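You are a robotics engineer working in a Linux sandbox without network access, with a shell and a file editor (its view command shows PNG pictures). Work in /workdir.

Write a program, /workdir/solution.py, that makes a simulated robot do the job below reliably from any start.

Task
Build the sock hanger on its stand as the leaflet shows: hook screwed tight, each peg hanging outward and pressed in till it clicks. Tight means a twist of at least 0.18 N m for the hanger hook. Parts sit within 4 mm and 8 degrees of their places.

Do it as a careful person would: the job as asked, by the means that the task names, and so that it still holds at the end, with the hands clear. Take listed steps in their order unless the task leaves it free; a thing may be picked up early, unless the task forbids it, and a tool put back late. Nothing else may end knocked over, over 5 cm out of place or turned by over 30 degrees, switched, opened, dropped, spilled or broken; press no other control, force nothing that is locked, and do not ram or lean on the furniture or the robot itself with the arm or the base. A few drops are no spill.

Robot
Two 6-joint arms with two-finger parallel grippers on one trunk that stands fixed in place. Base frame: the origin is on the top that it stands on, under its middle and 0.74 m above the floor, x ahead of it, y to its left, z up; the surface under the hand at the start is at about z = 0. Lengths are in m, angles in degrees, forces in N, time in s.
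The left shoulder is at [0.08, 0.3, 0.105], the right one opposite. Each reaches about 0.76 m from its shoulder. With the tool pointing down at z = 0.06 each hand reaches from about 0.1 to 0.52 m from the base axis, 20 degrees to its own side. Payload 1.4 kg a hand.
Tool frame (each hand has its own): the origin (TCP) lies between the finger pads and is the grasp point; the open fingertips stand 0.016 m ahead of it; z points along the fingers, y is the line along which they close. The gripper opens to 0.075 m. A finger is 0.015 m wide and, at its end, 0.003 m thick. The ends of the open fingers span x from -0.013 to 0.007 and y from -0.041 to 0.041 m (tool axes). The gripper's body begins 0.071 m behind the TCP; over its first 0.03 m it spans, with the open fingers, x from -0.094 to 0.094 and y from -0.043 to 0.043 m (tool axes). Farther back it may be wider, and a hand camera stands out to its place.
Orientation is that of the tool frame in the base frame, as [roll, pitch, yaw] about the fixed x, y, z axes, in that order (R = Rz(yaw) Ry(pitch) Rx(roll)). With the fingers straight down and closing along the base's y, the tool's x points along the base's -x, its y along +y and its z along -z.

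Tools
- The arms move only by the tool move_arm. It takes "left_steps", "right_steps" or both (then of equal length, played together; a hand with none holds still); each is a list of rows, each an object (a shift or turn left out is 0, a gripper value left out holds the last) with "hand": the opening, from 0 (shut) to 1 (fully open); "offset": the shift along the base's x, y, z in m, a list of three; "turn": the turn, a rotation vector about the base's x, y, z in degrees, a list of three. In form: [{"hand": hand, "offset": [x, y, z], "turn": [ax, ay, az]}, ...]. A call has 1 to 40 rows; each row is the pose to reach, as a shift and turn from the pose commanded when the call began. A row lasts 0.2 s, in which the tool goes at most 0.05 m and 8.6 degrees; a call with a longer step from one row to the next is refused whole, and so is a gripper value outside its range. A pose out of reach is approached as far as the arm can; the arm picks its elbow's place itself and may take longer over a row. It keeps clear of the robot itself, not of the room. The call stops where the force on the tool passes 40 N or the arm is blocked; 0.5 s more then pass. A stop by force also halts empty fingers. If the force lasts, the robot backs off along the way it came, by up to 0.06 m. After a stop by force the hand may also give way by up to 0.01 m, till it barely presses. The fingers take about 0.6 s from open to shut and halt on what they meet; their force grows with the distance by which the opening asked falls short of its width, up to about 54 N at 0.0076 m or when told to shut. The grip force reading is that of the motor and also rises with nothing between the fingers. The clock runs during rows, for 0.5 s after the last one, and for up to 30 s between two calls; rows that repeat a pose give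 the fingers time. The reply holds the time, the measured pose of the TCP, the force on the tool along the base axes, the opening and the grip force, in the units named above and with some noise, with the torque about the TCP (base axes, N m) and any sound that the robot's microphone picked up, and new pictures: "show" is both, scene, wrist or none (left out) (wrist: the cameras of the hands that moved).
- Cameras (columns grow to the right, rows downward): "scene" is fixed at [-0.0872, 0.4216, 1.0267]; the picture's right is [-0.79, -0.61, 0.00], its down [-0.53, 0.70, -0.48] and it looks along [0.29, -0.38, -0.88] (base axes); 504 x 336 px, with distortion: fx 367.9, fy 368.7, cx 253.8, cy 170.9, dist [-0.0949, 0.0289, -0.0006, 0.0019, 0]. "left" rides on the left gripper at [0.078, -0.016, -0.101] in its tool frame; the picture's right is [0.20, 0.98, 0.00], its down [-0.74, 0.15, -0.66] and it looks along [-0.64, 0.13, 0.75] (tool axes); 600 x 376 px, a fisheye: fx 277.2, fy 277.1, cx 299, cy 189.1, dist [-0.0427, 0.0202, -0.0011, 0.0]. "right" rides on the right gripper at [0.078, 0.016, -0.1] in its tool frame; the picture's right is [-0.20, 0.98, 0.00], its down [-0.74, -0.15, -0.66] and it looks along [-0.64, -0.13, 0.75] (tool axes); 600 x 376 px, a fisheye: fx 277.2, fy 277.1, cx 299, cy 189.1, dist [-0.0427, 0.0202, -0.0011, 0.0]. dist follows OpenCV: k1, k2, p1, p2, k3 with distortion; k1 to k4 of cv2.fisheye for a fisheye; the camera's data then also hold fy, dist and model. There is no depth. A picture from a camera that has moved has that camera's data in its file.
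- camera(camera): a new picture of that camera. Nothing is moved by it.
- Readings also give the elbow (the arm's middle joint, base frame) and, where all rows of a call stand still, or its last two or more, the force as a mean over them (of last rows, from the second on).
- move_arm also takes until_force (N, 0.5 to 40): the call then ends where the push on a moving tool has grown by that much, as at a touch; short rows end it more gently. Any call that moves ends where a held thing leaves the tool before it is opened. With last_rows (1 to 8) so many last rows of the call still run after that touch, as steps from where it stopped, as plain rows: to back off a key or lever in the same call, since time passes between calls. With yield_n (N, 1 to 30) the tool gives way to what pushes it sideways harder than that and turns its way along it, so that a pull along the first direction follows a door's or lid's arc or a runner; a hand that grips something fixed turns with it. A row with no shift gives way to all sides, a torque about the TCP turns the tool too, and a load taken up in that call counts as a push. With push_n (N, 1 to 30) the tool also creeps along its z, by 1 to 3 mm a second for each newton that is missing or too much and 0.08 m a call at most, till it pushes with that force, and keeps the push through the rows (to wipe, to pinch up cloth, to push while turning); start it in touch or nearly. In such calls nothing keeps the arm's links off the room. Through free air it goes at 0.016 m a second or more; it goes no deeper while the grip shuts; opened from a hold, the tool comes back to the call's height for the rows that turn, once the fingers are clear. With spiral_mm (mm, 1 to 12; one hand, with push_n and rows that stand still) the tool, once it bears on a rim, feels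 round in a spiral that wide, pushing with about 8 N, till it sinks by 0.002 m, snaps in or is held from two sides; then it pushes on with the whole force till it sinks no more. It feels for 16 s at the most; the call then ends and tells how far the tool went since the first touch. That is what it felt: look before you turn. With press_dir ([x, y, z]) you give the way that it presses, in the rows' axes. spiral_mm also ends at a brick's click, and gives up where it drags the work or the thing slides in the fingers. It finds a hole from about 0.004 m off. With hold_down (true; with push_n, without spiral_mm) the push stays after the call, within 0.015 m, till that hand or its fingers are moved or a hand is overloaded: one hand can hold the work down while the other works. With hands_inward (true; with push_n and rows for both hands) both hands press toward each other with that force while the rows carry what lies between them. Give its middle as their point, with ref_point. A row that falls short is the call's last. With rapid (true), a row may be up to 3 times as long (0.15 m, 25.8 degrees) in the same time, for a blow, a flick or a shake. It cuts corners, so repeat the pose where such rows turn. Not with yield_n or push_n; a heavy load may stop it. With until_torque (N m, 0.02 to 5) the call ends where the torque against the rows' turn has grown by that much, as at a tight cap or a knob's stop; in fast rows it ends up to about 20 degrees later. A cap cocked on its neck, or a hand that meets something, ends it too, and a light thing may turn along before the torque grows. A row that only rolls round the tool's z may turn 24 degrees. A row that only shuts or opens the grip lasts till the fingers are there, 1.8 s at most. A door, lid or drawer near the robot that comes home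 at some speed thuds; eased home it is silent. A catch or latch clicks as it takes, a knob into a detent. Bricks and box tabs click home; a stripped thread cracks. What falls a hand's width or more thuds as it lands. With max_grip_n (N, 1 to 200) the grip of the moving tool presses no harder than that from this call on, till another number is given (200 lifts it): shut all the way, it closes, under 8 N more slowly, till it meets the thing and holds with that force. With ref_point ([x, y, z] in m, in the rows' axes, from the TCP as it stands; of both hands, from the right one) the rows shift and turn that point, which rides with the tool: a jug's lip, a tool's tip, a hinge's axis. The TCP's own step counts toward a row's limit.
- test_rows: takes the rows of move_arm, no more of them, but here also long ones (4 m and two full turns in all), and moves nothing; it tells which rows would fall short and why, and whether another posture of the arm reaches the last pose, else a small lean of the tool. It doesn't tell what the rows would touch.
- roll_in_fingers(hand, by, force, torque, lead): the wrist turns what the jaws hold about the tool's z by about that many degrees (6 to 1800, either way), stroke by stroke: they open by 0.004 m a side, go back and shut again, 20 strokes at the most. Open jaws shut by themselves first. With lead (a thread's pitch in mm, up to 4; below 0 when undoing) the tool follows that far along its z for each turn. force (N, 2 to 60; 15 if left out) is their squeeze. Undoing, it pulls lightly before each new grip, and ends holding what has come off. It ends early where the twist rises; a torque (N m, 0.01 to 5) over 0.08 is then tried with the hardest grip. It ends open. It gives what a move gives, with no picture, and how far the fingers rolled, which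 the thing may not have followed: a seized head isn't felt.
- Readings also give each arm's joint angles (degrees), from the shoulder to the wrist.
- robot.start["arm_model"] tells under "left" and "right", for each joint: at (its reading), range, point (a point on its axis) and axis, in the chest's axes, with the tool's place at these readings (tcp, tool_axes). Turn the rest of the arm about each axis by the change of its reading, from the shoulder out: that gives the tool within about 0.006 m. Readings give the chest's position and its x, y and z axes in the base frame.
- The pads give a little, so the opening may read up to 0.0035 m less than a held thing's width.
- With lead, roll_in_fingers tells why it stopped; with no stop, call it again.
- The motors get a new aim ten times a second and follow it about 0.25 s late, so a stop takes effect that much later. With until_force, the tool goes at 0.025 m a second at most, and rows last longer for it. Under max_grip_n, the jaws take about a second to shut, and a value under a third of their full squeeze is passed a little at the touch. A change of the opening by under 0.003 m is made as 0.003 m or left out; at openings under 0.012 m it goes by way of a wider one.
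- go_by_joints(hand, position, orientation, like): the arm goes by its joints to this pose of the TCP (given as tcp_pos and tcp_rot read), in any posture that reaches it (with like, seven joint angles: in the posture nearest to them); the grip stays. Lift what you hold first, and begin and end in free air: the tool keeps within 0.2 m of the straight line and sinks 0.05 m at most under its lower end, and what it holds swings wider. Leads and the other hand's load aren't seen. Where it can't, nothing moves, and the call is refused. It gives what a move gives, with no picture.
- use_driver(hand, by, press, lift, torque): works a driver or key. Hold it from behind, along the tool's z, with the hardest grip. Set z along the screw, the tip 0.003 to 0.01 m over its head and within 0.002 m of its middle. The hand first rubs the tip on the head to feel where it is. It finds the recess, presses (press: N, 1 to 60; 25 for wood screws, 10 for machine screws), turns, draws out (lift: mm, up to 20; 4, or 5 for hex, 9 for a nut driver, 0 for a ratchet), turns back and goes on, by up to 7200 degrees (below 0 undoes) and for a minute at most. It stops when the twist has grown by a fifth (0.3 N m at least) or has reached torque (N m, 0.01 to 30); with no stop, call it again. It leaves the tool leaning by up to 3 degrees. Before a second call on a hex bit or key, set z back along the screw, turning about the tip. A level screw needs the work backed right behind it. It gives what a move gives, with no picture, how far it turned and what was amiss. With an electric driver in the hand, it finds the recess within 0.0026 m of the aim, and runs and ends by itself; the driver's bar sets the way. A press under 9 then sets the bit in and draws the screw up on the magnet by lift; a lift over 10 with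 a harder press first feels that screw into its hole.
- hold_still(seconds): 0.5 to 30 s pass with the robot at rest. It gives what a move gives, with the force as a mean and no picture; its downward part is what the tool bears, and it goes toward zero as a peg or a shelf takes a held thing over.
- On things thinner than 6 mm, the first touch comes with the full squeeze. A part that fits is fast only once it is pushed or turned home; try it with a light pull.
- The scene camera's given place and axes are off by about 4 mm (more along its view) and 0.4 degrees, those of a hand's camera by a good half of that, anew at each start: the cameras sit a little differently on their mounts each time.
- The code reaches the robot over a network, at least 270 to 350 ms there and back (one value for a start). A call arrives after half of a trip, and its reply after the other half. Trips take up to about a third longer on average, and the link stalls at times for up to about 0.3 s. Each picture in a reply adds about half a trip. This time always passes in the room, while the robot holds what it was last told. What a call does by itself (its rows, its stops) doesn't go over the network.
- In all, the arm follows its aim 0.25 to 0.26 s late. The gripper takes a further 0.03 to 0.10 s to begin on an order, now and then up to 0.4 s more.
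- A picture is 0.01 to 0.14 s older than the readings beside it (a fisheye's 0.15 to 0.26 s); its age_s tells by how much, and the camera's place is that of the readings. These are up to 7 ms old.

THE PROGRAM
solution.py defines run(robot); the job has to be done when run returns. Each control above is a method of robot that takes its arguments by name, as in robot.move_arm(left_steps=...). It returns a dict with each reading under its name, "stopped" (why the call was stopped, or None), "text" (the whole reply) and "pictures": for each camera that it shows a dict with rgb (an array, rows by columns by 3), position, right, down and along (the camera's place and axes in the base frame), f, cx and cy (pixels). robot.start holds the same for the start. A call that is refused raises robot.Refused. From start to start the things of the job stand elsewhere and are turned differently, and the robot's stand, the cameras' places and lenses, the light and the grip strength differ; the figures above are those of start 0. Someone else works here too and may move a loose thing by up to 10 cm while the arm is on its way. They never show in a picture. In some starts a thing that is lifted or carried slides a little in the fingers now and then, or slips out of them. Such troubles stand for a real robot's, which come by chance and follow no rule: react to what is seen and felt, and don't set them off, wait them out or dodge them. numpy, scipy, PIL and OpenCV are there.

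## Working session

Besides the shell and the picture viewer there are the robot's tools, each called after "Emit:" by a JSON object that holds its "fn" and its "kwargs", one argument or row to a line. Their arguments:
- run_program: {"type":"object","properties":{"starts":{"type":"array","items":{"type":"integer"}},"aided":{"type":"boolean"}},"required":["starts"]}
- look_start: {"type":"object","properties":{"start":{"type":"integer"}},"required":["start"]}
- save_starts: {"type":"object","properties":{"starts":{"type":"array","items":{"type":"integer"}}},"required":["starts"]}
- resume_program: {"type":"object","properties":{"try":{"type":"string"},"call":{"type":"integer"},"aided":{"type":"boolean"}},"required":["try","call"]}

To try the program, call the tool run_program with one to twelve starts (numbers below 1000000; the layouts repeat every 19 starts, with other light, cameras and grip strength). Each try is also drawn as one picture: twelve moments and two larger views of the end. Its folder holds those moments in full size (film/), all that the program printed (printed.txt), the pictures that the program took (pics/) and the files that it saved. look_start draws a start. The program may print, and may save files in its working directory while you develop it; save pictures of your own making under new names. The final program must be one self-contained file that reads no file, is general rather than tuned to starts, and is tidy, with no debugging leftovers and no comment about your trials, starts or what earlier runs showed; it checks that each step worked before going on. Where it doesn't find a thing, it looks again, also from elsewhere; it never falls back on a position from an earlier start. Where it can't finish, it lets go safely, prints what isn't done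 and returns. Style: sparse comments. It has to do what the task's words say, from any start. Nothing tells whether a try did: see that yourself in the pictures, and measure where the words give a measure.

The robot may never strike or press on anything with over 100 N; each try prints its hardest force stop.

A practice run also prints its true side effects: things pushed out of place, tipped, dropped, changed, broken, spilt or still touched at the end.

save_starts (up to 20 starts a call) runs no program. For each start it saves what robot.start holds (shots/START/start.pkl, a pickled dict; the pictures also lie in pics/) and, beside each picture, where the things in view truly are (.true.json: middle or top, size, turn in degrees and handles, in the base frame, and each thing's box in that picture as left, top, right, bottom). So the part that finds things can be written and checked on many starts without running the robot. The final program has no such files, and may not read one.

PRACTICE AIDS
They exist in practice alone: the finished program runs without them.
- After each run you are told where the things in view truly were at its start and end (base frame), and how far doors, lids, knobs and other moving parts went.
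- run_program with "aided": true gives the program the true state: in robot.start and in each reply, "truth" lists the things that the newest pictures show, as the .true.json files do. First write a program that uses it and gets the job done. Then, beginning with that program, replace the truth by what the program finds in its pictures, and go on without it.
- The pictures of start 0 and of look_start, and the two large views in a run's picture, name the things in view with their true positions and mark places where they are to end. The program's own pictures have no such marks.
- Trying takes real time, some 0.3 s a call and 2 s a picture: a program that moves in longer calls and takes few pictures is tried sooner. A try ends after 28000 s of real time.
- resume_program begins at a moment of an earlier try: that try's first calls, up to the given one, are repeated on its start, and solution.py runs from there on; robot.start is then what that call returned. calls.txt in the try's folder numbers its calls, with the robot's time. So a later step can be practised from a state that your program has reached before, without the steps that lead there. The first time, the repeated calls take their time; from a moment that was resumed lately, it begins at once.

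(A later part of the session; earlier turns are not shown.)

```bash
cd /workdir && cat src/a_geom.py src/b_shape.py src/c_view.py src/d_fit.py
```

```text
import math

import cv2
import numpy as np
from scipy.linalg import block_diag
from scipy.optimize import linear_sum_assignment
from scipy.sparse.csgraph import dijkstra
from scipy.spatial import ConvexHull
from scipy.spatial.transform import Rotation

MM = 0.001
DEG = math.pi / 180
UP = np.array([0.0, 0.0, 1.0])
HANDS = ("left", "right")
norm = np.linalg.norm
inv = np.linalg.inv


# ---------------------------------------------------------------- poses

def rot(v):
    return cv2.Rodrigues(np.array(v, float))[0]


def rotvec(R):
    return Rotation.from_matrix(R[:3, :3]).as_rotvec()


def pose(p=(0, 0, 0), R=None):
    T = np.eye(4)
    T[:3, 3] = p
    if R is not None:
        T[:3, :3] = R
    return T


def flat(x, y, z, yaw=0.0):
    return pose((x, y, z), rot((0, 0, yaw)))


def shift(x, y, z):
    return pose((x, y, z))


def raised(T, dz):
    return shift(0, 0, dz) @ T


def apply(T, P):
    return np.asarray(P) @ T[:3, :3].T + T[:3, 3]


def nudge(T, d):
    return T @ pose(d[:3], rot(d[3:]))


def between(A, B):
    D = inv(A) @ B
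    return np.r_[D[:3, 3], rotvec(D)]


def blend(A, B, s):
    R = rot(s * rotvec(B[:3, :3] @ A[:3, :3].T)) @ A[:3, :3]
    return pose(A[:3, 3] + s * (B[:3, 3] - A[:3, 3]), R)


def yaw_of(T):
    return math.atan2(T[1, 0], T[0, 0])


def tilt_of(T):
    return math.acos(min(1.0, max(-1.0, T[2, 2])))


def wrap(a, period=2 * math.pi):
    return (a + period / 2) % period - period / 2


def square_up(R):
    u, _, vt = np.linalg.svd(np.array(R, float))
    return u @ vt


def aim(heading, tilt=0.0):
    """Tool axes with the camera behind the fingers along the heading, and the fingers leaning ahead."""
    return rot((0, 0, heading)) @ rot((0, -tilt, 0)) @ np.diag([-1.0, 1.0, -1.0])


# ---------------------------------------------------------------- shapes

def circle(r, n=24, at=(0, 0), phase=0.0):
    a = phase + np.arange(n) * 2 * math.pi / n
    return np.c_[at[0] + r * np.cos(a), at[1] + r * np.sin(a)]


def rect(x0, x1, y0, y1):
    return np.array([[x0, y0], [x1, y0], [x1, y1], [x0, y1]], float)


def square(half, x=0.0):
    return rect(x - half, x + half, -half, half)


class Shape:
    """Edge samples (for fitting) and convex solids (for hiding) of a part. Built in mm, kept in m."""

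    def __init__(self, colour, step=2.0):
        self.colour, self.step = colour, step
        self.rows, self.solids, self.corners = [], [], []

    def edge(self, a, b, n1, n2, smooth=False, T=None, count=None):
        a, b, n1, n2 = (np.array(v, float) for v in (a, b, n1, n2))
        if T is not None:
            a, b, n1, n2 = apply(T, a), apply(T, b), T[:3, :3] @ n1, T[:3, :3] @ n2
        length = norm(b - a)
        count = count or max(1, int(round(length, 1) / self.step + 0.317))
        for s in (np.arange(count) + 0.5) / count:
            self.rows.append(np.r_[(a + s * (b - a)) * MM, (b - a) / length, n1, n2, smooth])

    def prism(self, poly, z0, z1, smooth=False, T=None, edges="tbs", solid=True, hole=False):
        poly = np.array(poly, float)
        d = np.roll(poly, -1, 0) - poly
        out = np.c_[d[:, 1], -d[:, 0], np.zeros(len(d))] / norm(d, axis=1)[:, None]
        side = -out if hole else out
        for i, (a, b) in enumerate(zip(poly, np.roll(poly, -1, 0))):
            if "t" in edges:
                self.edge((*a, z1), (*b, z1), UP, side[i], T=T)
            if "b" in edges:
                self.edge((*a, z0), (*b, z0), -UP, side[i], T=T)
            if "s" in edges:
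                self.edge((*a, z0), (*a, z1), side[i - 1], side[i], smooth, T)
        if solid and not hole:
            A = np.vstack([out, UP, -UP])
            b = np.r_[(out[:, :2] * poly).sum(1), z1, -z0]
            V = np.vstack([np.c_[poly, np.full(len(poly), z)] for z in (z0, z1)])
            if T is not None:
                A = A @ T[:3, :3].T
                b, V = b + A @ T[:3, 3], apply(T, V)
            self.solids.append((A, b * MM))
            self.corners.append(V * MM)

    def loft(self, sections, edges=True):
        """Joins outlines with the same number of corners, each listed round the same way."""
        sections = np.array(sections, float)
        for k, (lo, hi) in enumerate(zip(sections, sections[1:])):
            V = np.vstack([lo, hi])
            planes = np.unique(ConvexHull(V).equations.round(6), axis=0)
            self.solids.append((planes[:, :3], -planes[:, 3] * MM))
            self.corners.append(V * MM)
            side = np.cross(np.roll(hi, -1, 0) - lo, np.roll(lo, -1, 0) - hi)
            centres = (lo + hi + np.roll(lo + hi, -1, 0)) / 4
            side *= (np.sign(((centres - V.mean(0)) * side).sum(1)) / norm(side, axis=1))[:, None]
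            end = (lo.mean(0) - hi.mean(0)) / norm(lo.mean(0) - hi.mean(0))
            for i in range(len(lo) if edges else 0):
                self.edge(lo[i], hi[i], side[i - 1], side[i])
                if k == 0:
                    self.edge(lo[i - 1], lo[i], side[i - 1], end)

    def cylinder(self, r, z0, z1, n=20, at=(0, 0), **kw):
        self.prism(circle(r, n, at), z0, z1, smooth=True, **kw)

    def wire(self, r, points):
        for a, b in zip(np.array(points, float), np.array(points, float)[1:]):
            z = (b - a) / norm(b - a)
            self.cylinder(r, 0, norm(b - a), 12, T=pose(a, np.array([np.cross((0, 1, 0), z), (0, 1, 0), z]).T), edges="s")

    def done(self):
        M = np.array(self.rows)
        self.P, self.along, self.N1, self.N2 = (M[:, i:i + 3].copy() for i in (0, 3, 6, 9))
        self.smooth = M[:, 12] > 0
        self.A = np.vstack([s[0] for s in self.solids])
        self.b = np.concatenate([s[1] for s in self.solids])
        self.first = np.cumsum([0] + [len(s[1]) for s in self.solids[:-1]])
        V = np.vstack(self.corners)
        self.ribs = [np.vstack([C, (C + np.roll(C, 1, 0)) / 2, (C + np.roll(C, len(C) // 2, 0)) / 2]) for C in self.corners]
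        self.middle = (V.min(0) + V.max(0)) / 2
        self.radius = norm(V - self.middle, axis=1).max()
        self.box = V.min(0), V.max(0)
        self.probes = np.vstack([V, self.P])
        self.probes = self.probes[np.unique(np.rint(self.probes / 0.003), axis=0, return_index=True)[1]]
        return self

    def distance(self, P, cap):
        """About how far the nearest of the points is from this shape, up to the cap; below 0 if inside."""
        P = P[((P > self.box[0] - cap) & (P < self.box[1] + cap)).all(1)]
        if len(P) == 0:
            return cap
        return min(cap, float(np.maximum.reduceat(P @ self.A.T - self.b, self.first, axis=1).min()))

    def hides(self, eye, P, grow=-0.00015):
        """Which of the points lie behind this shape, seen from the eye (all in its own frame)."""
        D = P - eye
        s = np.clip((D @ (self.middle - eye)) / (D * D).sum(1), 0, 1)
        near = norm(eye + s[:, None] * D - self.middle, axis=1) < self.radius + max(grow, 0)
        hidden = np.zeros(len(P), bool)
        if near.any():
            den = (D[near] @ self.A.T).astype(np.float32)
            den[np.abs(den) < 1e-9] = 1e-9
            t = (self.b + grow - self.A @ eye).astype(np.float32) / den
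            enter = np.maximum.reduceat(np.where(den < 0, t, 0), self.first, axis=1)
            leave = np.minimum.reduceat(np.where(den > 0, t, 1), self.first, axis=1)
            hidden[near] = (np.maximum(enter, 0) < np.minimum(leave, 1)).any(1)
        return hidden

    def facing(self, eye):
        V = eye - self.P
        f1, f2 = (V * self.N1).sum(1) > 0, (V * self.N2).sum(1) > 0
        return np.where(self.smooth, f1 != f2, f1 | f2)



class Obstacles:
    def __init__(self, placed):
        self.placed = list(placed)
        self.centres = np.array([apply(T, s.middle) for s, T in self.placed]).reshape(-1, 3)
        self.radii = np.array([s.radius for s, _ in self.placed])

    def gap(self, placed, cap=0.02, enough=0.0):
        """The least distance of some placed shapes from these, up to the cap."""
        for a, A in placed:
            for k in np.flatnonzero(norm(self.centres - apply(A, a.middle), axis=1) < self.radii + a.radius + cap):
                b, B = self.placed[k]
                M = inv(A) @ B
                cap = b.distance(apply(inv(M), a.probes), a.distance(apply(M, b.probes), cap))
                if cap <= enough:
                    return cap
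        return cap


def lowest(placed):
    return min((s.probes @ T[2, :3]).min() + T[2, 3] for s, T in placed)

# ---------------------------------------------------------------- pictures

class View:
    """One picture with its lens; T is where its camera is read to be."""

    def __init__(self, pic):
        self.rgb = np.ascontiguousarray(pic["rgb"])
        self.T = pose(pic["position"], square_up(np.array([pic["right"], pic["down"], pic["along"]]).T))
        self.f = np.array([pic["f"], pic.get("fy", pic["f"])], float)
        self.c = np.array([pic["cx"], pic["cy"]], float)
        self.k = np.r_[np.array(pic.get("dist", []), float), np.zeros(5)][:5]
        self.fisheye = pic.get("model") == "fisheye"
        self.h, self.w = self.rgb.shape[:2]
        self.soft = cv2.GaussianBlur(self.rgb.astype(np.float32), (0, 0), 0.7)
        self.free = np.zeros((self.h, self.w), np.uint8)
        self.free[2:-2, 2:-2] = 1
        if self.fisheye:
            v, u = np.mgrid[:self.h, :self.w]
            self.free[np.hypot(u - self.c[0], v - self.c[1]) > 0.48 * self.w] = 0
        self.cache = {}

    def project(self, X):
        k = self.k
        if self.fisheye:
            r = np.hypot(X[..., 0], X[..., 1]) + 1e-12
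            th = np.minimum(np.arctan2(r, X[..., 2]), 1.6)
            t2 = th * th
            g = th * (1 + t2 * (k[0] + t2 * (k[1] + t2 * (k[2] + t2 * k[3])))) / r
            return X[..., :2] * g[..., None] * self.f + self.c
        z = np.maximum(X[..., 2], 1e-3)
        a, b = np.clip(X[..., 0] / z, -1.5, 1.5), np.clip(X[..., 1] / z, -1.5, 1.5)
        r2 = a * a + b * b
        g = 1 + r2 * (k[0] + r2 * (k[1] + r2 * k[4]))
        x = a * g + 2 * k[2] * a * b + k[3] * (r2 + 2 * a * a)
        y = b * g + k[2] * (r2 + 2 * b * b) + 2 * k[3] * a * b
        return np.stack([x, y], -1) * self.f + self.c

    def rays(self, uv):
        m = (np.atleast_2d(np.array(uv, float)) - self.c) / self.f
        k = self.k
        if self.fisheye:
            rd = norm(m, axis=1) + 1e-12
            th = rd.copy()
            for _ in range(8):
                t2 = th * th
                th = rd / (1 + t2 * (k[0] + t2 * (k[1] + t2 * (k[2] + t2 * k[3]))))
            return np.c_[m * (np.sin(th) / rd)[:, None], np.cos(th)]
        x = m.copy()
        for _ in range(12):
            x += m - (self.project(np.c_[x, np.ones(len(x))]) - self.c) / self.f
        x = np.c_[x, np.ones(len(x))]
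        return x / norm(x, axis=1)[:, None]

    def on_level(self, C, uv, z):
        d = self.rays(uv) @ C[:3, :3].T
        return C[:3, 3] + d * ((z - C[2, 3]) / np.minimum(d[:, 2], -0.05))[:, None]

    def sample(self, image, uv):
        m = np.ascontiguousarray(uv, np.float32)
        shape = m.shape[:-1]
        m = m.reshape(-1, 2)
        n = len(m)
        if n == 0:
            return np.zeros(shape + image.shape[2:], np.float32)
        m = np.vstack([m, np.zeros((-n % 512, 2), np.float32)]).reshape(-1, 512, 2)
        out = cv2.remap(image, m, None, cv2.INTER_LINEAR, borderMode=cv2.BORDER_REPLICATE)
        return out.reshape((-1,) + image.shape[2:])[:n].reshape(shape + image.shape[2:])

    def is_free(self, uv):
        u = np.clip(np.rint(uv[..., 0]), 0, self.w - 1).astype(int)
        v = np.clip(np.rint(uv[..., 1]), 0, self.h - 1).astype(int)
        return self.free[v, u] > 0

    def cover(self, placed, grow=0):
        """The pixels that shapes (placed in the camera's frame) take up."""
        mask = np.zeros((self.h, self.w), np.uint8)
        for shape, T in placed:
            for ribs in shape.ribs:
                X = apply(T, ribs)
                X = X[X[:, 2] > (0.0 if self.fisheye else 0.05)]
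                if len(X) > 2:
                    cv2.fillConvexPoly(mask, cv2.convexHull(np.rint(self.project(X) * 8).astype(np.int32)), 1, shift=3)
        return cv2.dilate(mask, np.ones((2 * grow + 1, 2 * grow + 1))) > 0

    def colour(self, name):
        """How much each pixel has the named colour, from 0 to 1."""
        if name not in self.cache:
            r, g, b = np.log(self.soft + 6).transpose(2, 0, 1)
            if name == "teal":
                m = np.minimum((g - r - 0.10) / 0.3, (g - b + 0.24) / 0.1)
            elif name == "blue":
                m = np.minimum((b - r - 0.15) / 0.3, (b - g - 0.14) / 0.1)
            elif name == "yellow":
                m = np.minimum((g - b - 0.62) / 0.35, (r - g + 0.05) / 0.1)
            else:
                m = np.ones_like(r)
            self.cache[name] = np.clip(m, 0, 1).astype(np.float32)
        return self.cache[name]

    def edge_pixels(self):
        if "edges" not in self.cache:
            I = 20 * np.sqrt(cv2.GaussianBlur(self.soft, (0, 0), 0.6) + 25)
            gx, gy = cv2.Sobel(I, cv2.CV_32F, 1, 0), cv2.Sobel(I, cv2.CV_32F, 0, 1)
            best = np.argmax(gx * gx + gy * gy, axis=2)[..., None]
            gx, gy = (np.take_along_axis(g, best, 2)[..., 0] for g in (gx, gy))
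            on = cv2.Canny(gx.astype(np.int16), gy.astype(np.int16), 13, 22, L2gradient=True) > 0
            self.cache["edges"] = on, np.arctan2(gy, gx)
        return self.cache["edges"][0]

    def edge_distance(self, colour):
        """Distance to the nearest edge pixel, for each of eight edge directions, stacked in rows."""
        if ("distance", colour) not in self.cache:
            on, angle = self.edge_pixels() & (self.free > 0), self.cache["edges"][1]
            if colour:
                on = on & (cv2.dilate(self.colour(colour), np.ones((3, 3))) > 0.5)
            maps = []
            for k in range(8):
                like = on & (np.abs(wrap(angle - k * math.pi / 8, math.pi)) < 20 * DEG)
                maps.append(np.minimum(cv2.distanceTransform((~like).astype(np.uint8), cv2.DIST_L2, 3), 40))
            self.cache["distance", colour] = np.vstack(maps)
        return self.cache["distance", colour]

    def edge_peaks(self, uv, normal, reach, colour):
        """For each point the strongest edges along its normal: offsets (px) and strengths (0 to 1)."""
        s = np.arange(-reach - 1.5, reach + 1.6, 0.5)
        line = uv[:, None] + s[None, :, None] * normal[:, None]
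        tangent = np.c_[-normal[:, 1], normal[:, 0]][:, None]
        rows = [self.sample(self.soft, line + t * tangent) for t in (-1.2, 0, 1.2)]
        I = sum(rows) / 3
        level = (I[:, 2:] + I[:, :-2]).mean(2) / 2 + 25
        across = norm(I[:, 2:] - I[:, :-2], axis=2)
        sideways = norm(rows[2] - rows[0], axis=2)[:, 1:-1] / 2.4
        size = across / np.sqrt(level * 100)
        mid, lo, hi = across[:, 1:-1], across[:, :-2], across[:, 2:]
        peak = (mid >= lo) & (mid > hi) & (mid > 1.3 * sideways[:, 1:-1]) & self.is_free(line[:, 2:-2])
        strength = np.clip((size[:, 1:-1] - 0.022) / 0.10, 0, 1) ** 0.7 * peak
        if colour:
            own = self.sample(self.colour(colour), line)
            own = np.pad(own, ((0, 0), (2, 2)), mode="edge")
            strength = strength * np.maximum(own[:, :-8], own[:, 8:])
        offset = s[2:-2] + 0.25 * (lo - hi) / np.minimum(lo - 2 * mid + hi, -1e-6)
        best = np.argsort(-strength, axis=1)[:, :4]
        return np.take_along_axis(offset, best, 1), np.take_along_axis(strength, best, 1)


def visible(view, shape, T, others=()):
    """Edge samples of a shape at T (camera frame) that show: indices, pixels and image normals."""
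    Ti = inv(T)
    i = np.flatnonzero(shape.facing(Ti[:3, 3]))
    X = apply(T, shape.P[i])
    keep = view.is_free(view.project(X)) & (X[:, 2] > 0.005)
    i, X = i[keep], X[keep]
    keep = ~shape.hides(Ti[:3, 3], shape.P[i])
    centre = apply(T, shape.middle)
    for other, To in others:
        there = apply(To, other.middle)
        s = min(1.0, max(0.0, there @ centre / (centre @ centre)))
        if keep.any() and norm(there - s * centre) < other.radius + shape.radius:
            Oi = inv(To)
            keep[keep] = ~other.hides(Oi[:3, 3], apply(Oi, X[keep]))
    i, X = i[keep], X[keep]
    uv = view.project(X)
    t = view.project(X + 1e-4 * shape.along[i] @ T[:3, :3].T) - uv
    length = norm(t, axis=1) + 1e-12
    keep = length > 0.25e-4 * view.f[0] / norm(X, axis=1)
    normal = np.c_[-t[:, 1], t[:, 0]] / length[:, None]
    return i[keep], uv[keep], normal[keep]



# ---------------------------------------------------------------- fitting shapes to pictures

RANDOM = np.random.default_rng(1)
UNITS = np.array([MM, MM, MM, DEG, DEG, DEG])


def doubt(*sigma):
    return np.diag((np.array(sigma, float) * UNITS) ** 2)


def carried(cov, source, target):
    """A doubt about a pose, given in the frame source, as it looks in the frame target."""
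    M = inv(target) @ source
    R = M[:3, :3]
    A = np.block([[R, np.cross(M[:3, 3], R.T).T], [np.zeros((3, 3)), R]])
    return A @ cov @ A.T


class Body:
    """Shapes that move as one. T is in the base frame, or in the camera's if held; cov is its doubt at the pivot."""

    def __init__(self, shapes, T, cov=None, held=False, pivot=np.eye(4), weight=1.0):
        self.shapes = [(shapes, np.eye(4))] if isinstance(shapes, Shape) else list(shapes)
        self.T, self.prior, self.cov, self.pivot = T.copy(), T.copy(), cov, pivot
        self.held, self.weight = held, weight
        self.score, self.seen, self.left = 0.0, 0, cov

    def moved(self, d):
        return nudge(self.T @ self.pivot, d) @ inv(self.pivot)

    def off(self):
        return between(self.prior @ self.pivot, self.T @ self.pivot)

    def placed(self, eye):
        T = self.T if self.held else inv(eye.T) @ self.T
        return [(s, T @ L) for s, L in self.shapes]


def edge_points(view, eye, bodies, blockers=()):
    """For each body and each of its shapes the visible samples: points, directions, pixels, normals, shape."""
    placed = [b.placed(eye) for b in list(bodies) + list(blockers)]
    everything = [p for group in placed for p in group]
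    out = []
    for body, group in zip(bodies, placed):
        parts = []
        for (shape, L), here in zip(body.shapes, group):
            i, uv, normal = visible(view, shape, here[1], [p for p in everything if p is not here])
            if len(i):
                parts.append((apply(L, shape.P[i]), shape.along[i] @ L[:3, :3].T, uv, normal, shape))
        out.append(parts)
    return out


def batch_poses(D):
    T = np.tile(np.eye(4), (len(D), 1, 1))
    T[:, :3, :3], T[:, :3, 3] = Rotation.from_rotvec(D[:, 3:]).as_matrix(), D[:, :3]
    return T


def nearness(view, M, P, along, colour, width):
    """For each of the poses M (camera frame), how many of the samples lie on like edges of the picture."""
    Rt = M[:, :3, :3].transpose(0, 2, 1).astype(np.float32)
    X = P.astype(np.float32) @ Rt + M[:, None, :3, 3].astype(np.float32)
    uv = view.project(X)
    t = view.project(X + 1e-3 * along.astype(np.float32) @ Rt) - uv
    layer = np.rint(np.arctan2(t[..., 0], -t[..., 1]) * 8 / math.pi).astype(int) % 8
    u = np.clip(np.rint(uv[..., 0]), 0, view.w - 1).astype(int)
    v = np.clip(np.rint(uv[..., 1]), 0, view.h - 1).astype(int)
    d = view.edge_distance(colour)[layer * view.h + v, u]
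    return np.where(view.free[v, u] > 0, 1 / (1 + (d / width) ** 2), 0.35).sum(1)


def search(view, eye, bodies, free, blockers=(), cov=None, count=250, rounds=9, blur=6.0):
    """Moves one body, or the eye, within its doubt to where the shapes' edges lie on the picture's."""
    cov = free.cov if cov is None else cov
    spread, stiff = np.linalg.cholesky(cov), inv(cov)
    use = [b for b in bodies if b is free or (free is eye and not b.held)]
    rest = [b for b in bodies if b not in use] + list(blockers)
    score = 0.0
    for k in range(rounds):
        if k % 3 == 0:
            found = [(b, p) for b, parts in zip(use, edge_points(view, eye, use, rest)) for p in parts]
            total = sum(len(p[0]) for _, p in found)
            if total < 8:
                return 0.0
            stride = 1 + total // 260
            found = [(b, p[0][::stride], p[1][::stride], p[4].colour) for b, p in found]
        D = RANDOM.standard_normal((count * (3 if k == 0 else 1), 6)) @ spread.T
        D[0] = 0
        trial = free.T @ free.pivot @ batch_poses(D) @ inv(free.pivot)
        width = blur * (1.3 / blur) ** (k / (rounds - 1))
        gain, n = 0.0, 0
        for body, P, along, colour in found:
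            M = inv(trial) @ body.T if free is eye else trial if body.held else inv(eye.T) @ trial
            gain, n = gain + body.weight * nearness(view, M, P, along, colour, width), n + body.weight * len(P)
        away = free.off() + D
        best = np.argsort(0.003 * ((away @ stiff) * away).sum(1) - gain / n)[:max(8, count // 20)]
        free.T, score = trial[best[0]], gain[best[0]] / n
        E = D[best] - D[best[0]]
        spread = np.linalg.cholesky(0.55 * E.T @ E / len(E) + 0.2 * spread @ spread.T + 1e-14 * np.eye(6))
    return score


def refine(view, eye, bodies, blockers=(), reaches=(4, 3, 2)):
    """Least squares on the edges, for the eye and every body that has a doubt. Sets their score, seen and left."""
    free = [b for b in [eye] + list(bodies) if b.cov is not None]
    slot = {id(b): slice(6 * k, 6 * k + 6) for k, b in enumerate(free)}
    stiff = block_diag(*[inv(b.cov) for b in free])
    for reach in reaches:
        groups = []
        for body, parts in zip(bodies, edge_points(view, eye, bodies, blockers)):
            body.score, body.seen = 0.0, sum(len(p[0]) for p in parts)
            if parts:
                peaks = [view.edge_peaks(p[2], p[3], reach, p[4].colour) for p in parts]
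                groups.append([body] + [np.vstack([p[j] for p in parts]) for j in (0, 2, 3)]
                              + [np.vstack([p[j] for p in peaks]) for j in (0, 1)])
        for width in np.geomspace(0.7 * reach, max(0.7, 0.25 * reach), 4):
            H, g = stiff, -stiff @ np.concatenate([b.off() for b in free])
            for body, P, uv0, normal, offset, strength in groups:
                M = body.T if body.held else inv(eye.T) @ body.T
                X = apply(M, P)
                uv = view.project(X)
                r = offset - ((uv - uv0) * normal).sum(1)[:, None]
                w = strength / (1 + (r / width) ** 2) ** 2
                pick = np.argmax(w, axis=1)[:, None]
                r, w, s = (np.take_along_axis(a, pick, 1)[:, 0] for a in (r, w, strength))
                body.score = float(np.mean(np.minimum(1, 2.5 * s) / (1 + (r / 0.9) ** 4)))
                slope = np.stack([((view.project(X + e) - uv) * normal).sum(1) for e in 1e-6 * np.eye(3)], 1) / 1e-6
                J = np.zeros((len(X), len(stiff)))
                for b, F, sign in ((body, M @ body.pivot, 1), (eye, eye.pivot, -1)):
                    if b.cov is not None and not (b is eye and body.held):
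                        local = slope @ F[:3, :3]
                        J[:, slot[id(b)]] = sign * np.c_[local, np.cross(apply(inv(F), X), local)]
                w = w * body.weight * np.minimum(1, (0.16 / norm(X, axis=1)) ** 2)
                H, g = H + J.T @ (J * w[:, None]), g + J.T @ (w * r)
            step = np.linalg.solve(H, g)
            for b in free:
                b.T = b.moved(step[slot[id(b)]])
    cov = inv(H)
    for b in free:
        b.left = cov[slot[id(b)], slot[id(b)]]
    return sum(b.score * b.seen for b in bodies) / max(sum(b.seen for b in bodies), 1)
```

```bash
cd /workdir && cat src/e_parts.py src/f_chain.py src/g_hand.py
```

```text
# ---------------------------------------------------------------- the parts, as measured (mm)

SIDEWAYS = pose(R=rot((math.pi / 2, 0, 0)))


def arm_shape():
    """Origin under the round hole, x toward the head."""
    s = Shape("teal")
    s.prism(rect(-7.5, 82, -5.85, 5.85), 0, 11.6)
    s.prism(rect(82, 99.1, -8.6, 8.6), 0, 14.5)
    s.prism(square(3.5, 90.5), 0, 14.5, edges="t", hole=True)
    s.prism(circle(2.85, 10), 0, 11.6, edges="t", hole=True)
    return s.done()


def hub_shape():
    """Origin under the foot, x toward a pin."""
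    s = Shape("blue")
    s.cylinder(14, 0, 14, edges="")
    s.cylinder(44.8, 14, 20, 64)
    s.cylinder(20, 20, 31.8, 40)
    s.cylinder(7.04, 31.8, 48.8, 16)
    s.cylinder(3.9, 48.8, 61, 12, edges="s")
    s.cylinder(3, 61, 62, 12, edges="t")
    for k in range(8):
        s.prism([[24.9, -3], [41.9, -10], [41.9, 10], [24.9, 3]], 20, 31.2, T=flat(0, 0, 0, (k + 0.5) * 45 * DEG))
        s.cylinder(1.3, 20, 28.9, 8, at=(30, 0), T=flat(0, 0, 0, k * 45 * DEG), edges="t")
    return s.done()


def cover_shape():
    s = Shape("blue")
    s.cylinder(44.8, 0, 3.8, 64)
    s.cylinder(13.7, 3.8, 18.3, 32)
    s.prism(circle(7.5, 20), 0, 18.3, edges="t", hole=True)
    return s.done()


def hook_shape():
    """Origin under the cap, the ring in the x-z plane."""
    s = Shape("white")
    s.cylinder(13.05, 0, 13.8, 12)
    s.loft([np.c_[circle(r, 12), np.full(12, z)] for r, z in ((13.05, 13.8), (3.2, 21))], edges=False)
    ring = [(24 * math.cos(a) - 0.7, 0, 63.5 + 24 * math.sin(a)) for a in np.linspace(-40, 200, 9) * DEG]
    s.wire(3.2, [(0, 0, 21), (0, 0, 35)] + ring)
    return s.done()


def peg_shape():
    """Origin on the pin's axis under the block, x toward the clip."""
    s = Shape("yellow", 1.5)
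    s.prism([[-6.9, 0], [12.8, 0], [12.05, 7.2], [-6.9, 7.2]], -5.88, 5.88, T=SIDEWAYS)
    s.prism(square(2.76), -10, 0)
    leg = np.array([[14.9, -18.7], [19.9, -18.7], [14.55, 15.4], [11.15, 15.4]])
    s.prism(leg, -5.83, 5.83, T=SIDEWAYS)
    s.prism(([42, 0] + leg * [-1, 1])[::-1], -5.83, 5.83, T=SIDEWAYS)
    s.prism([[14.1, -52], [27.9, -52], [27.1, -18.7], [14.9, -18.7]], -5.83, 5.83, T=SIDEWAYS)
    return s.done()


def stand_shape():
    s = Shape(None, 3.0)
    s.prism(square(69.9), 0, 12.6)
    s.prism(square(30), 12.6, 83.8)
    s.prism(square(15.7), 0, 83.8, edges="t", hole=True)
    outer, inner = (circle(r, 32, phase=-2.7 * DEG) for r in (94.4, 80.1))
    s.prism(outer, 80, 89.7, smooth=True, solid=False)
    s.prism(inner, 80, 89.7, edges="tb", hole=True)
    for i in range(32):
        s.prism([inner[i - 1], outer[i - 1], outer[i], inner[i]], 80, 89.7, edges="")
    for k in range(4):
        s.prism(rect(30, 82, -8.9, 8.9), 68.2, 79.5, T=flat(0, 0, 0, k * 90 * DEG))
    return s.done()


def rack_shape():
    """Origin under the pin of the first peg, x as the pegs face."""
    s = Shape(None, 3.0)
    s.prism(rect(4.7, 109.1, -17, 250), 0, 7.7)
    for x in (0, 72):
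        s.prism(rect(x + 7.1, x + 34.9, -14.7, 165.1), 7.7, 27.1)
    return s.done()


def leaflet_shape():
    s, lean, front = Shape(None, 8.0), pose(R=rot((0, 28 * DEG, 0))), (-1, 0, 0)
    s.prism(rect(0, 1, -211, 211), 0, 300, T=lean)
    for y in (-102, 0, 102):
        s.edge((0, y, 15), (0, y, 260), front, front, T=lean, count=16)
    s.edge((0, -195, 140), (0, 195, 140), front, front, T=lean, count=24)
    s.prism([[1, 0], [200, 0], [141, 264]], -211, 211, T=SIDEWAYS, edges="")
    return s.done()


def finger_shape(side):
    """In the tool's axes, with the gripping face at y = 0."""
    s = Shape(None, 1.5)
    s.loft([[(near, side * back, z), (near, side * thick, z), (far, side * thin, z), (far, 0, z)]
            for z, near, far, back, thick, thin in
            ((14.8, 7, -5, 0, 2.7, 2.7), (-12.75, 7, -26.6, 0.66, 7.3, 2.7), (-50, 7, -45, 3.1, 22.8, 7.3))])
    return s.done()


def box_shape(*boxes):
    s = Shape(None, 4.0)
    for x0, x1, y0, y1, z0, z1 in boxes:
        s.prism(rect(x0, x1, y0, y1), z0, z1)
    return s.done()


ARM, HUB, COVER, HOOK, PEG = arm_shape(), hub_shape(), cover_shape(), hook_shape(), peg_shape()
STAND, RACK, LEAFLET = stand_shape(), rack_shape(), leaflet_shape()
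PEGS_IN_RACK = [shift(0.072 * row, 0.05 * k, 0.0602) for row in range(2) for k in range(4)]
HOOK_ON_RACK = shift(0.057, 0.230, 0.008)
FINGERS = {side: finger_shape(side) for side in (1, -1)}
FINGER_BASES = {side: box_shape((-65, 7, *sorted((0, side * 23)), -62, -48), (-90, 7, *sorted((0, side * 23)), -72, -56))
                for side in (1, -1)}
WRIST = box_shape((-92, 7, -45, 45, -100, -62), (-78, -10, -34, 34, -220, -100))
CAMERA = box_shape((-15, 15, -15, 15, -26, 2))
CAMERA_ROD = box_shape((-15, 85, -22, 22, -128, -108))
LINK = box_shape((-40, 300, -38, 38, -38, 38))
POST = box_shape((-50, 50, -50, 50, 0, 150), (-40, 40, -105, 105, 0, 8))
MAST = box_shape((-45, 45, -45, 45, 0, 60), (-35, 35, -35, 35, 60, 600))


# ---------------------------------------------------------------- an arm's joints

def angle_about(axis, a, b):
    return math.atan2(axis @ np.cross(a, b), a @ b - (a @ axis) * (b @ axis))


class Chain:
    """A turning base, three pitch joints and two crossing wrist joints."""

    def __init__(self, model, chest):
        self.use = use = [i for i, (lo, hi) in enumerate(model["range"]) if hi > lo]
        self.at = np.array(model["at"])[use] * DEG
        self.lo, self.hi = np.array(model["range"])[use].T * DEG
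        self.point = np.array(model["point"])[use] + chest
        self.axis = np.array(model["axis"])[use]
        self.axis /= norm(self.axis, axis=1)[:, None]
        self.home = pose(np.array(model["tcp"]) + chest, square_up(np.array(model["tool_axes"]).T))
        self.wrist = self.point[5] + self.axis[5] * (self.axis[5] @ (self.point[4] - self.point[5]))
        self.base = self.point[0]

    def frames(self, q):
        """The tool's pose, and each joint's place and axis."""
        M, points, axes = np.eye(4), [], []
        for p, a, turn in zip(self.point, self.axis, q - self.at):
            points.append(apply(M, p))
            axes.append(M[:3, :3] @ a)
            R = rot(a * turn)
            M = M @ pose(p - R @ p, R)
        return M @ self.home, np.array(points), np.array(axes)

    def tool(self, q):
        return self.frames(q)[0]

    def solve(self, T):
        """Joint angles for a pose, within their ranges or not; None if it is too far away."""
        p, a, n = self.point, self.axis, self.axis[1]
        M = T @ inv(self.home)
        first = angle_about(a[0], self.wrist - p[0], apply(M, self.wrist) - p[0])
        back = rot(-a[0] * first)
        R, wrist = back @ M[:3, :3], p[0] + back @ (apply(M, self.wrist) - p[0])
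        roll = R @ a[5]
        pitch = angle_about(n, a[5], roll)
        P = rot(n * pitch)
        fifth = angle_about(a[4], a[5], P.T @ roll)
        sixth = angle_about(a[5], a[4], (P @ rot(a[4] * fifth)).T @ R @ a[4])
        upper, fore, span = p[2] - p[1], p[3] - p[2], wrist + P @ (p[3] - self.wrist) - p[1]
        bend = (span @ span - upper @ upper - fore @ fore) / (2 * norm(upper) * norm(fore))
        if abs(bend) > 0.985:
            return None
        now = angle_about(n, upper, fore)
        third = math.copysign(math.acos(bend), now) - now
        second = angle_about(n, upper + rot(n * third) @ fore, span)
        q = self.at + [first, second, third, pitch - second - third, fifth, sixth]
        middle = (self.lo + self.hi) / 2
        return middle + wrap(q - middle)

    def room(self, q):
        """How far the joints are from the nearest end of their ranges."""
        return -math.pi if q is None else float(min((q - self.lo).min(), (self.hi - q).min()))


# ---------------------------------------------------------------- a hand: where it truly is, and moving it

STROKE = 0.075
PLAY = np.array([0.13, 0.38, 0.40, 0.27, 0.2, 0.2]) * DEG
BASE, JOINT, TOOL, SAG, LASH, LOCAL = (slice(6 * k, 6 * k + 6) for k in range(6))
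LOCAL_DOUBT = doubt(0.7, 0.7, 0.7, 0.25, 0.25, 0.25)


class Trouble(Exception):
    """A step went wrong in a way that trying again may mend."""


class Hand:
    """The readings are some millimetres and degrees off; a Kalman filter learns that error from the pictures."""

    def __init__(self, robot, name):
        self.robot, self.name = robot, name
        self.chain = Chain(robot.start["arm_model"][name], np.array(robot.start["chest position"]))
        self.error = np.zeros(36)
        self.cov = block_diag(doubt(8, 8, 5, 1.5, 1.5, 1.5), np.eye(6) * (1.5 * DEG) ** 2, doubt(3, 3, 3, 1, 1, 1),
                              np.diag(np.array([0.01, 0.15, 0.2, 0.7, 0.7, 0.7]) * DEG) ** 2,
                              np.eye(6) * (0.2 * DEG) ** 2, LOCAL_DOUBT)
        self.lash, self.droop, self.read, self.thing = np.zeros(6), np.zeros(6), None, None
        self.note(robot.start)
        self.sent, self.asked = self.read.copy(), self.opening
        self.mount = inv(self.read) @ View(robot.start["pictures"][name]).T
        self.mount_cov = doubt(2, 2, 3, 0.2, 0.2, 0.2)

    def note(self, reply):
        def get(key):
            return np.array(reply[f"{self.name}_{key}"], float)

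        read = pose(get("tcp_pos"), Rotation.from_euler("xyz", get("tcp_rot"), degrees=True).as_matrix())
        q = get("joint angles")[self.chain.use] * DEG
        if self.read is not None:
            self.lash = np.clip(self.lash + (q - self.q) / (0.3 * DEG), -1, 1)
            step = between(self.read, read)
            keep = math.exp(-norm(step[:3]) / 0.15 - norm(step[3:]) / 0.7)
            self.error[LOCAL] *= keep
            self.cov[LOCAL] *= keep
            self.cov[:, LOCAL] *= keep
            self.cov[LOCAL, LOCAL] += (1 - keep ** 2) * LOCAL_DOUBT
        self.read, self.q, self.opening = read, q, float(get("grip_width"))
        self.force, self.torque, self.text = get("force"), get("torque"), reply["text"]

    def corrected(self, read, q, lash=0.0):
        T, points, axes = self.chain.frames(q)
        weights = np.array([[0, 0.65, 0.65, 0, 0, 0], [0, 0, 0.5, 0.5, 0, 0], [0, 0, 0, 0, 0.7, 0.7]]) * 9.8
        load = np.zeros(6)
        for w, last in zip(weights, (1, 2, 5)):
            arm = w @ points - w.sum() * points[:last + 1]
            load[:last + 1] += axes[:last + 1, 1] * arm[:, 0] - axes[:last + 1, 0] * arm[:, 1]
        e = self.error
        bent = self.chain.tool(q + e[JOINT] + e[SAG] * load + e[LASH] * lash)
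        base = nudge(pose(self.chain.base), e[BASE]) @ pose(-self.chain.base)
        return nudge(base @ bent @ inv(T) @ read, e[TOOL] + e[LOCAL]), points, axes, load

    @property
    def T(self):
        return self.corrected(self.read, self.q, self.lash)[0]

    def reach(self, T, rounds=3):
        """The reading and the joint angles at which the tool truly is at T; None, None if too far."""
        read = T @ inv(self.T) @ self.read if rounds > 2 else T
        for _ in range(rounds):
            q = self.chain.solve(read)
            if q is None:
                return None, None
            read = T @ inv(self.corrected(read, q, self.lash if rounds > 2 else 0.0)[0]) @ read
        return read, self.chain.solve(read)

    def room(self, T):
        rough = self.chain.room(self.chain.solve(T))
        return rough if not -10 * DEG < rough < 14 * DEG else self.chain.room(self.reach(T, 1)[1])

    def eye(self):
        """The camera as a body to fit, with the doubt that the filter has about it."""
        T, points, axes, load = self.corrected(self.read, self.q, self.lash)
        back = block_diag(T[:3, :3].T, T[:3, :3].T)
        J = back @ np.vstack([np.cross(axes, T[:3, 3] - points).T, axes.T])
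        base = np.block([[np.eye(3), np.cross(np.eye(3), T[:3, 3] - self.chain.base).T], [np.zeros((3, 3)), np.eye(3)]])
        self.slope = np.hstack([back @ base, J, np.eye(6), J * load, J * self.lash, np.eye(6)])
        cov = self.slope @ self.cov @ self.slope.T + doubt(0.1, 0.1, 0.1, 0.04, 0.04, 0.04)
        return Body([], T @ self.mount, cov, pivot=inv(self.mount))

    def learn(self, eye):
        gain = self.cov @ self.slope.T @ inv(eye.cov)
        self.error = self.error + gain @ eye.off()
        self.cov = self.cov - gain @ (eye.cov - eye.left) @ gain.T

    def fingers(self, opening):
        return [(shapes[side], shift(0, side * opening / 2, 0)) for shapes in (FINGERS, FINGER_BASES) for side in (1, -1)]

    def shapes(self, T, opening):
        own = self.fingers(opening) + [(WRIST, np.eye(4)), (CAMERA_ROD, np.eye(4)), (CAMERA, self.mount)]
        return [(s, T @ L) for s, L in own]

    def links(self):
        _, points, axes = self.chain.frames(self.q)
        out = self.shapes(self.T, self.opening)
        for a, b in zip(points[1:3], points[2:4]):
            x = (b - a) / norm(b - a)
            out.append((LINK, pose(a, square_up(np.array([x, axes[1], np.cross(x, axes[1])]).T))))
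        return out

    def width(self):
        return max(self.opening, self.thing.grasp.width) if self.thing else self.opening

    def view(self, reply):
        view = View(reply["pictures"][self.name])
        own = self.fingers(self.width()) + [(WRIST, np.eye(4))]
        view.free[view.cover([(s, inv(self.mount) @ L) for s, L in own], 3)] = 0
        return view

    def find_fingers(self, reply):
        """Learns the camera's place on the gripper from the empty fingers in a picture."""
        view = View(reply["pictures"][self.name])
        view.free[280:] = 0
        eye = Body([], self.mount, self.mount_cov)
        fingers = [Body(self.fingers(self.opening)[:2], np.eye(4), weight=0.3)]
        search(view, eye, fingers, eye, count=150, blur=4)
        if refine(view, eye, fingers, reaches=(3, 2)) > 0.4:
            self.error[TOOL] += between(eye.T @ inv(self.mount), np.eye(4))
            self.mount, self.mount_cov = eye.T, eye.left + doubt(0.2, 0.2, 0.3, 0.01, 0.01, 0.01)

    def rows(self, poses, opening=None):
        rows = []
        for T in poses:
            row = {"offset": (T[:3, 3] - self.sent[:3, 3]).tolist(),
                   "turn": (rotvec(T[:3, :3] @ self.sent[:3, :3].T) / DEG).tolist()}
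            rows.append(row if opening is None else dict(row, hand=min(1.0, max(0.0, opening / STROKE))))
        return rows

    def send(self, poses, opening=None, picture=False, **options):
        """Commands poses (as readings). Returns the reply; after a stop the command is taken to be the reading."""
        poses = list(poses) + [poses[-1]] * (2 if picture else 0)
        for k in range(0, len(poses), 40):
            part, last = poses[k:k + 40], k + 40 >= len(poses)
            shown = {"show": "wrist"} if picture and last else {}
            reply = self.robot.move_arm(**{f"{self.name}_steps": self.rows(part, opening)}, **shown, **options)
            self.note(reply)
            self.asked = self.asked if opening is None else opening
            self.sent = part[-1]
            if reply["stopped"] or "push_n" in options or "yield_n" in options:
                self.sent, self.droop = self.read.copy(), np.zeros(6)
                break
        return reply

    def steps(self, goal, step=0.03, turn=7 * DEG, start=None):
        start = self.sent if start is None else start
        d = between(start, goal)
        n = int(max(norm(d[:3]) / step, norm(d[3:]) / turn)) + 1
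        return [blend(start, goal, (k + 1) / n) for k in range(n)]

    def leading(self, read, q, origin):
        """The command that should bring the joints to q from the angles origin, against their friction."""
        lead = PLAY * np.clip((q - origin) / (0.2 * DEG), -1, 1) - self.droop
        return self.chain.tool(q + lead) @ inv(self.chain.tool(q)) @ read

    def go(self, T, step=0.02, touching=False, **options):
        """Straight to a true pose."""
        read, q = self.reach(T)
        if self.chain.room(q) < -0.5 * DEG:
            raise Trouble("a place is out of reach")
        reply = self.send(self.steps(self.leading(read, q, self.q), step), **options)
        if not touching and not reply["stopped"]:
            now = self.chain.solve(self.read)
            if now is not None:
                self.droop += 0.6 * np.clip(now - q, -1.5 * DEG, 1.5 * DEG)
        return reply

    def miss(self, T, point=(0, 0, 0)):
        return apply(self.T, point) - apply(T, point)

    def settle(self, T, within=(0.5, 0.5, 1.0), point=(0, 0, 0), tries=7, **options):
        """Goes on correcting till a point that rides with the tool is within so many millimetres."""
        for _ in range(tries):
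            if norm(self.miss(T, point) / within) < MM and norm(between(self.T, T)[3:]) < 0.8 * DEG:
                return True
            self.go(T, **options)
        return False

    def grip(self, opening, **options):
        return self.send([self.sent] * 2, opening, **options)
```

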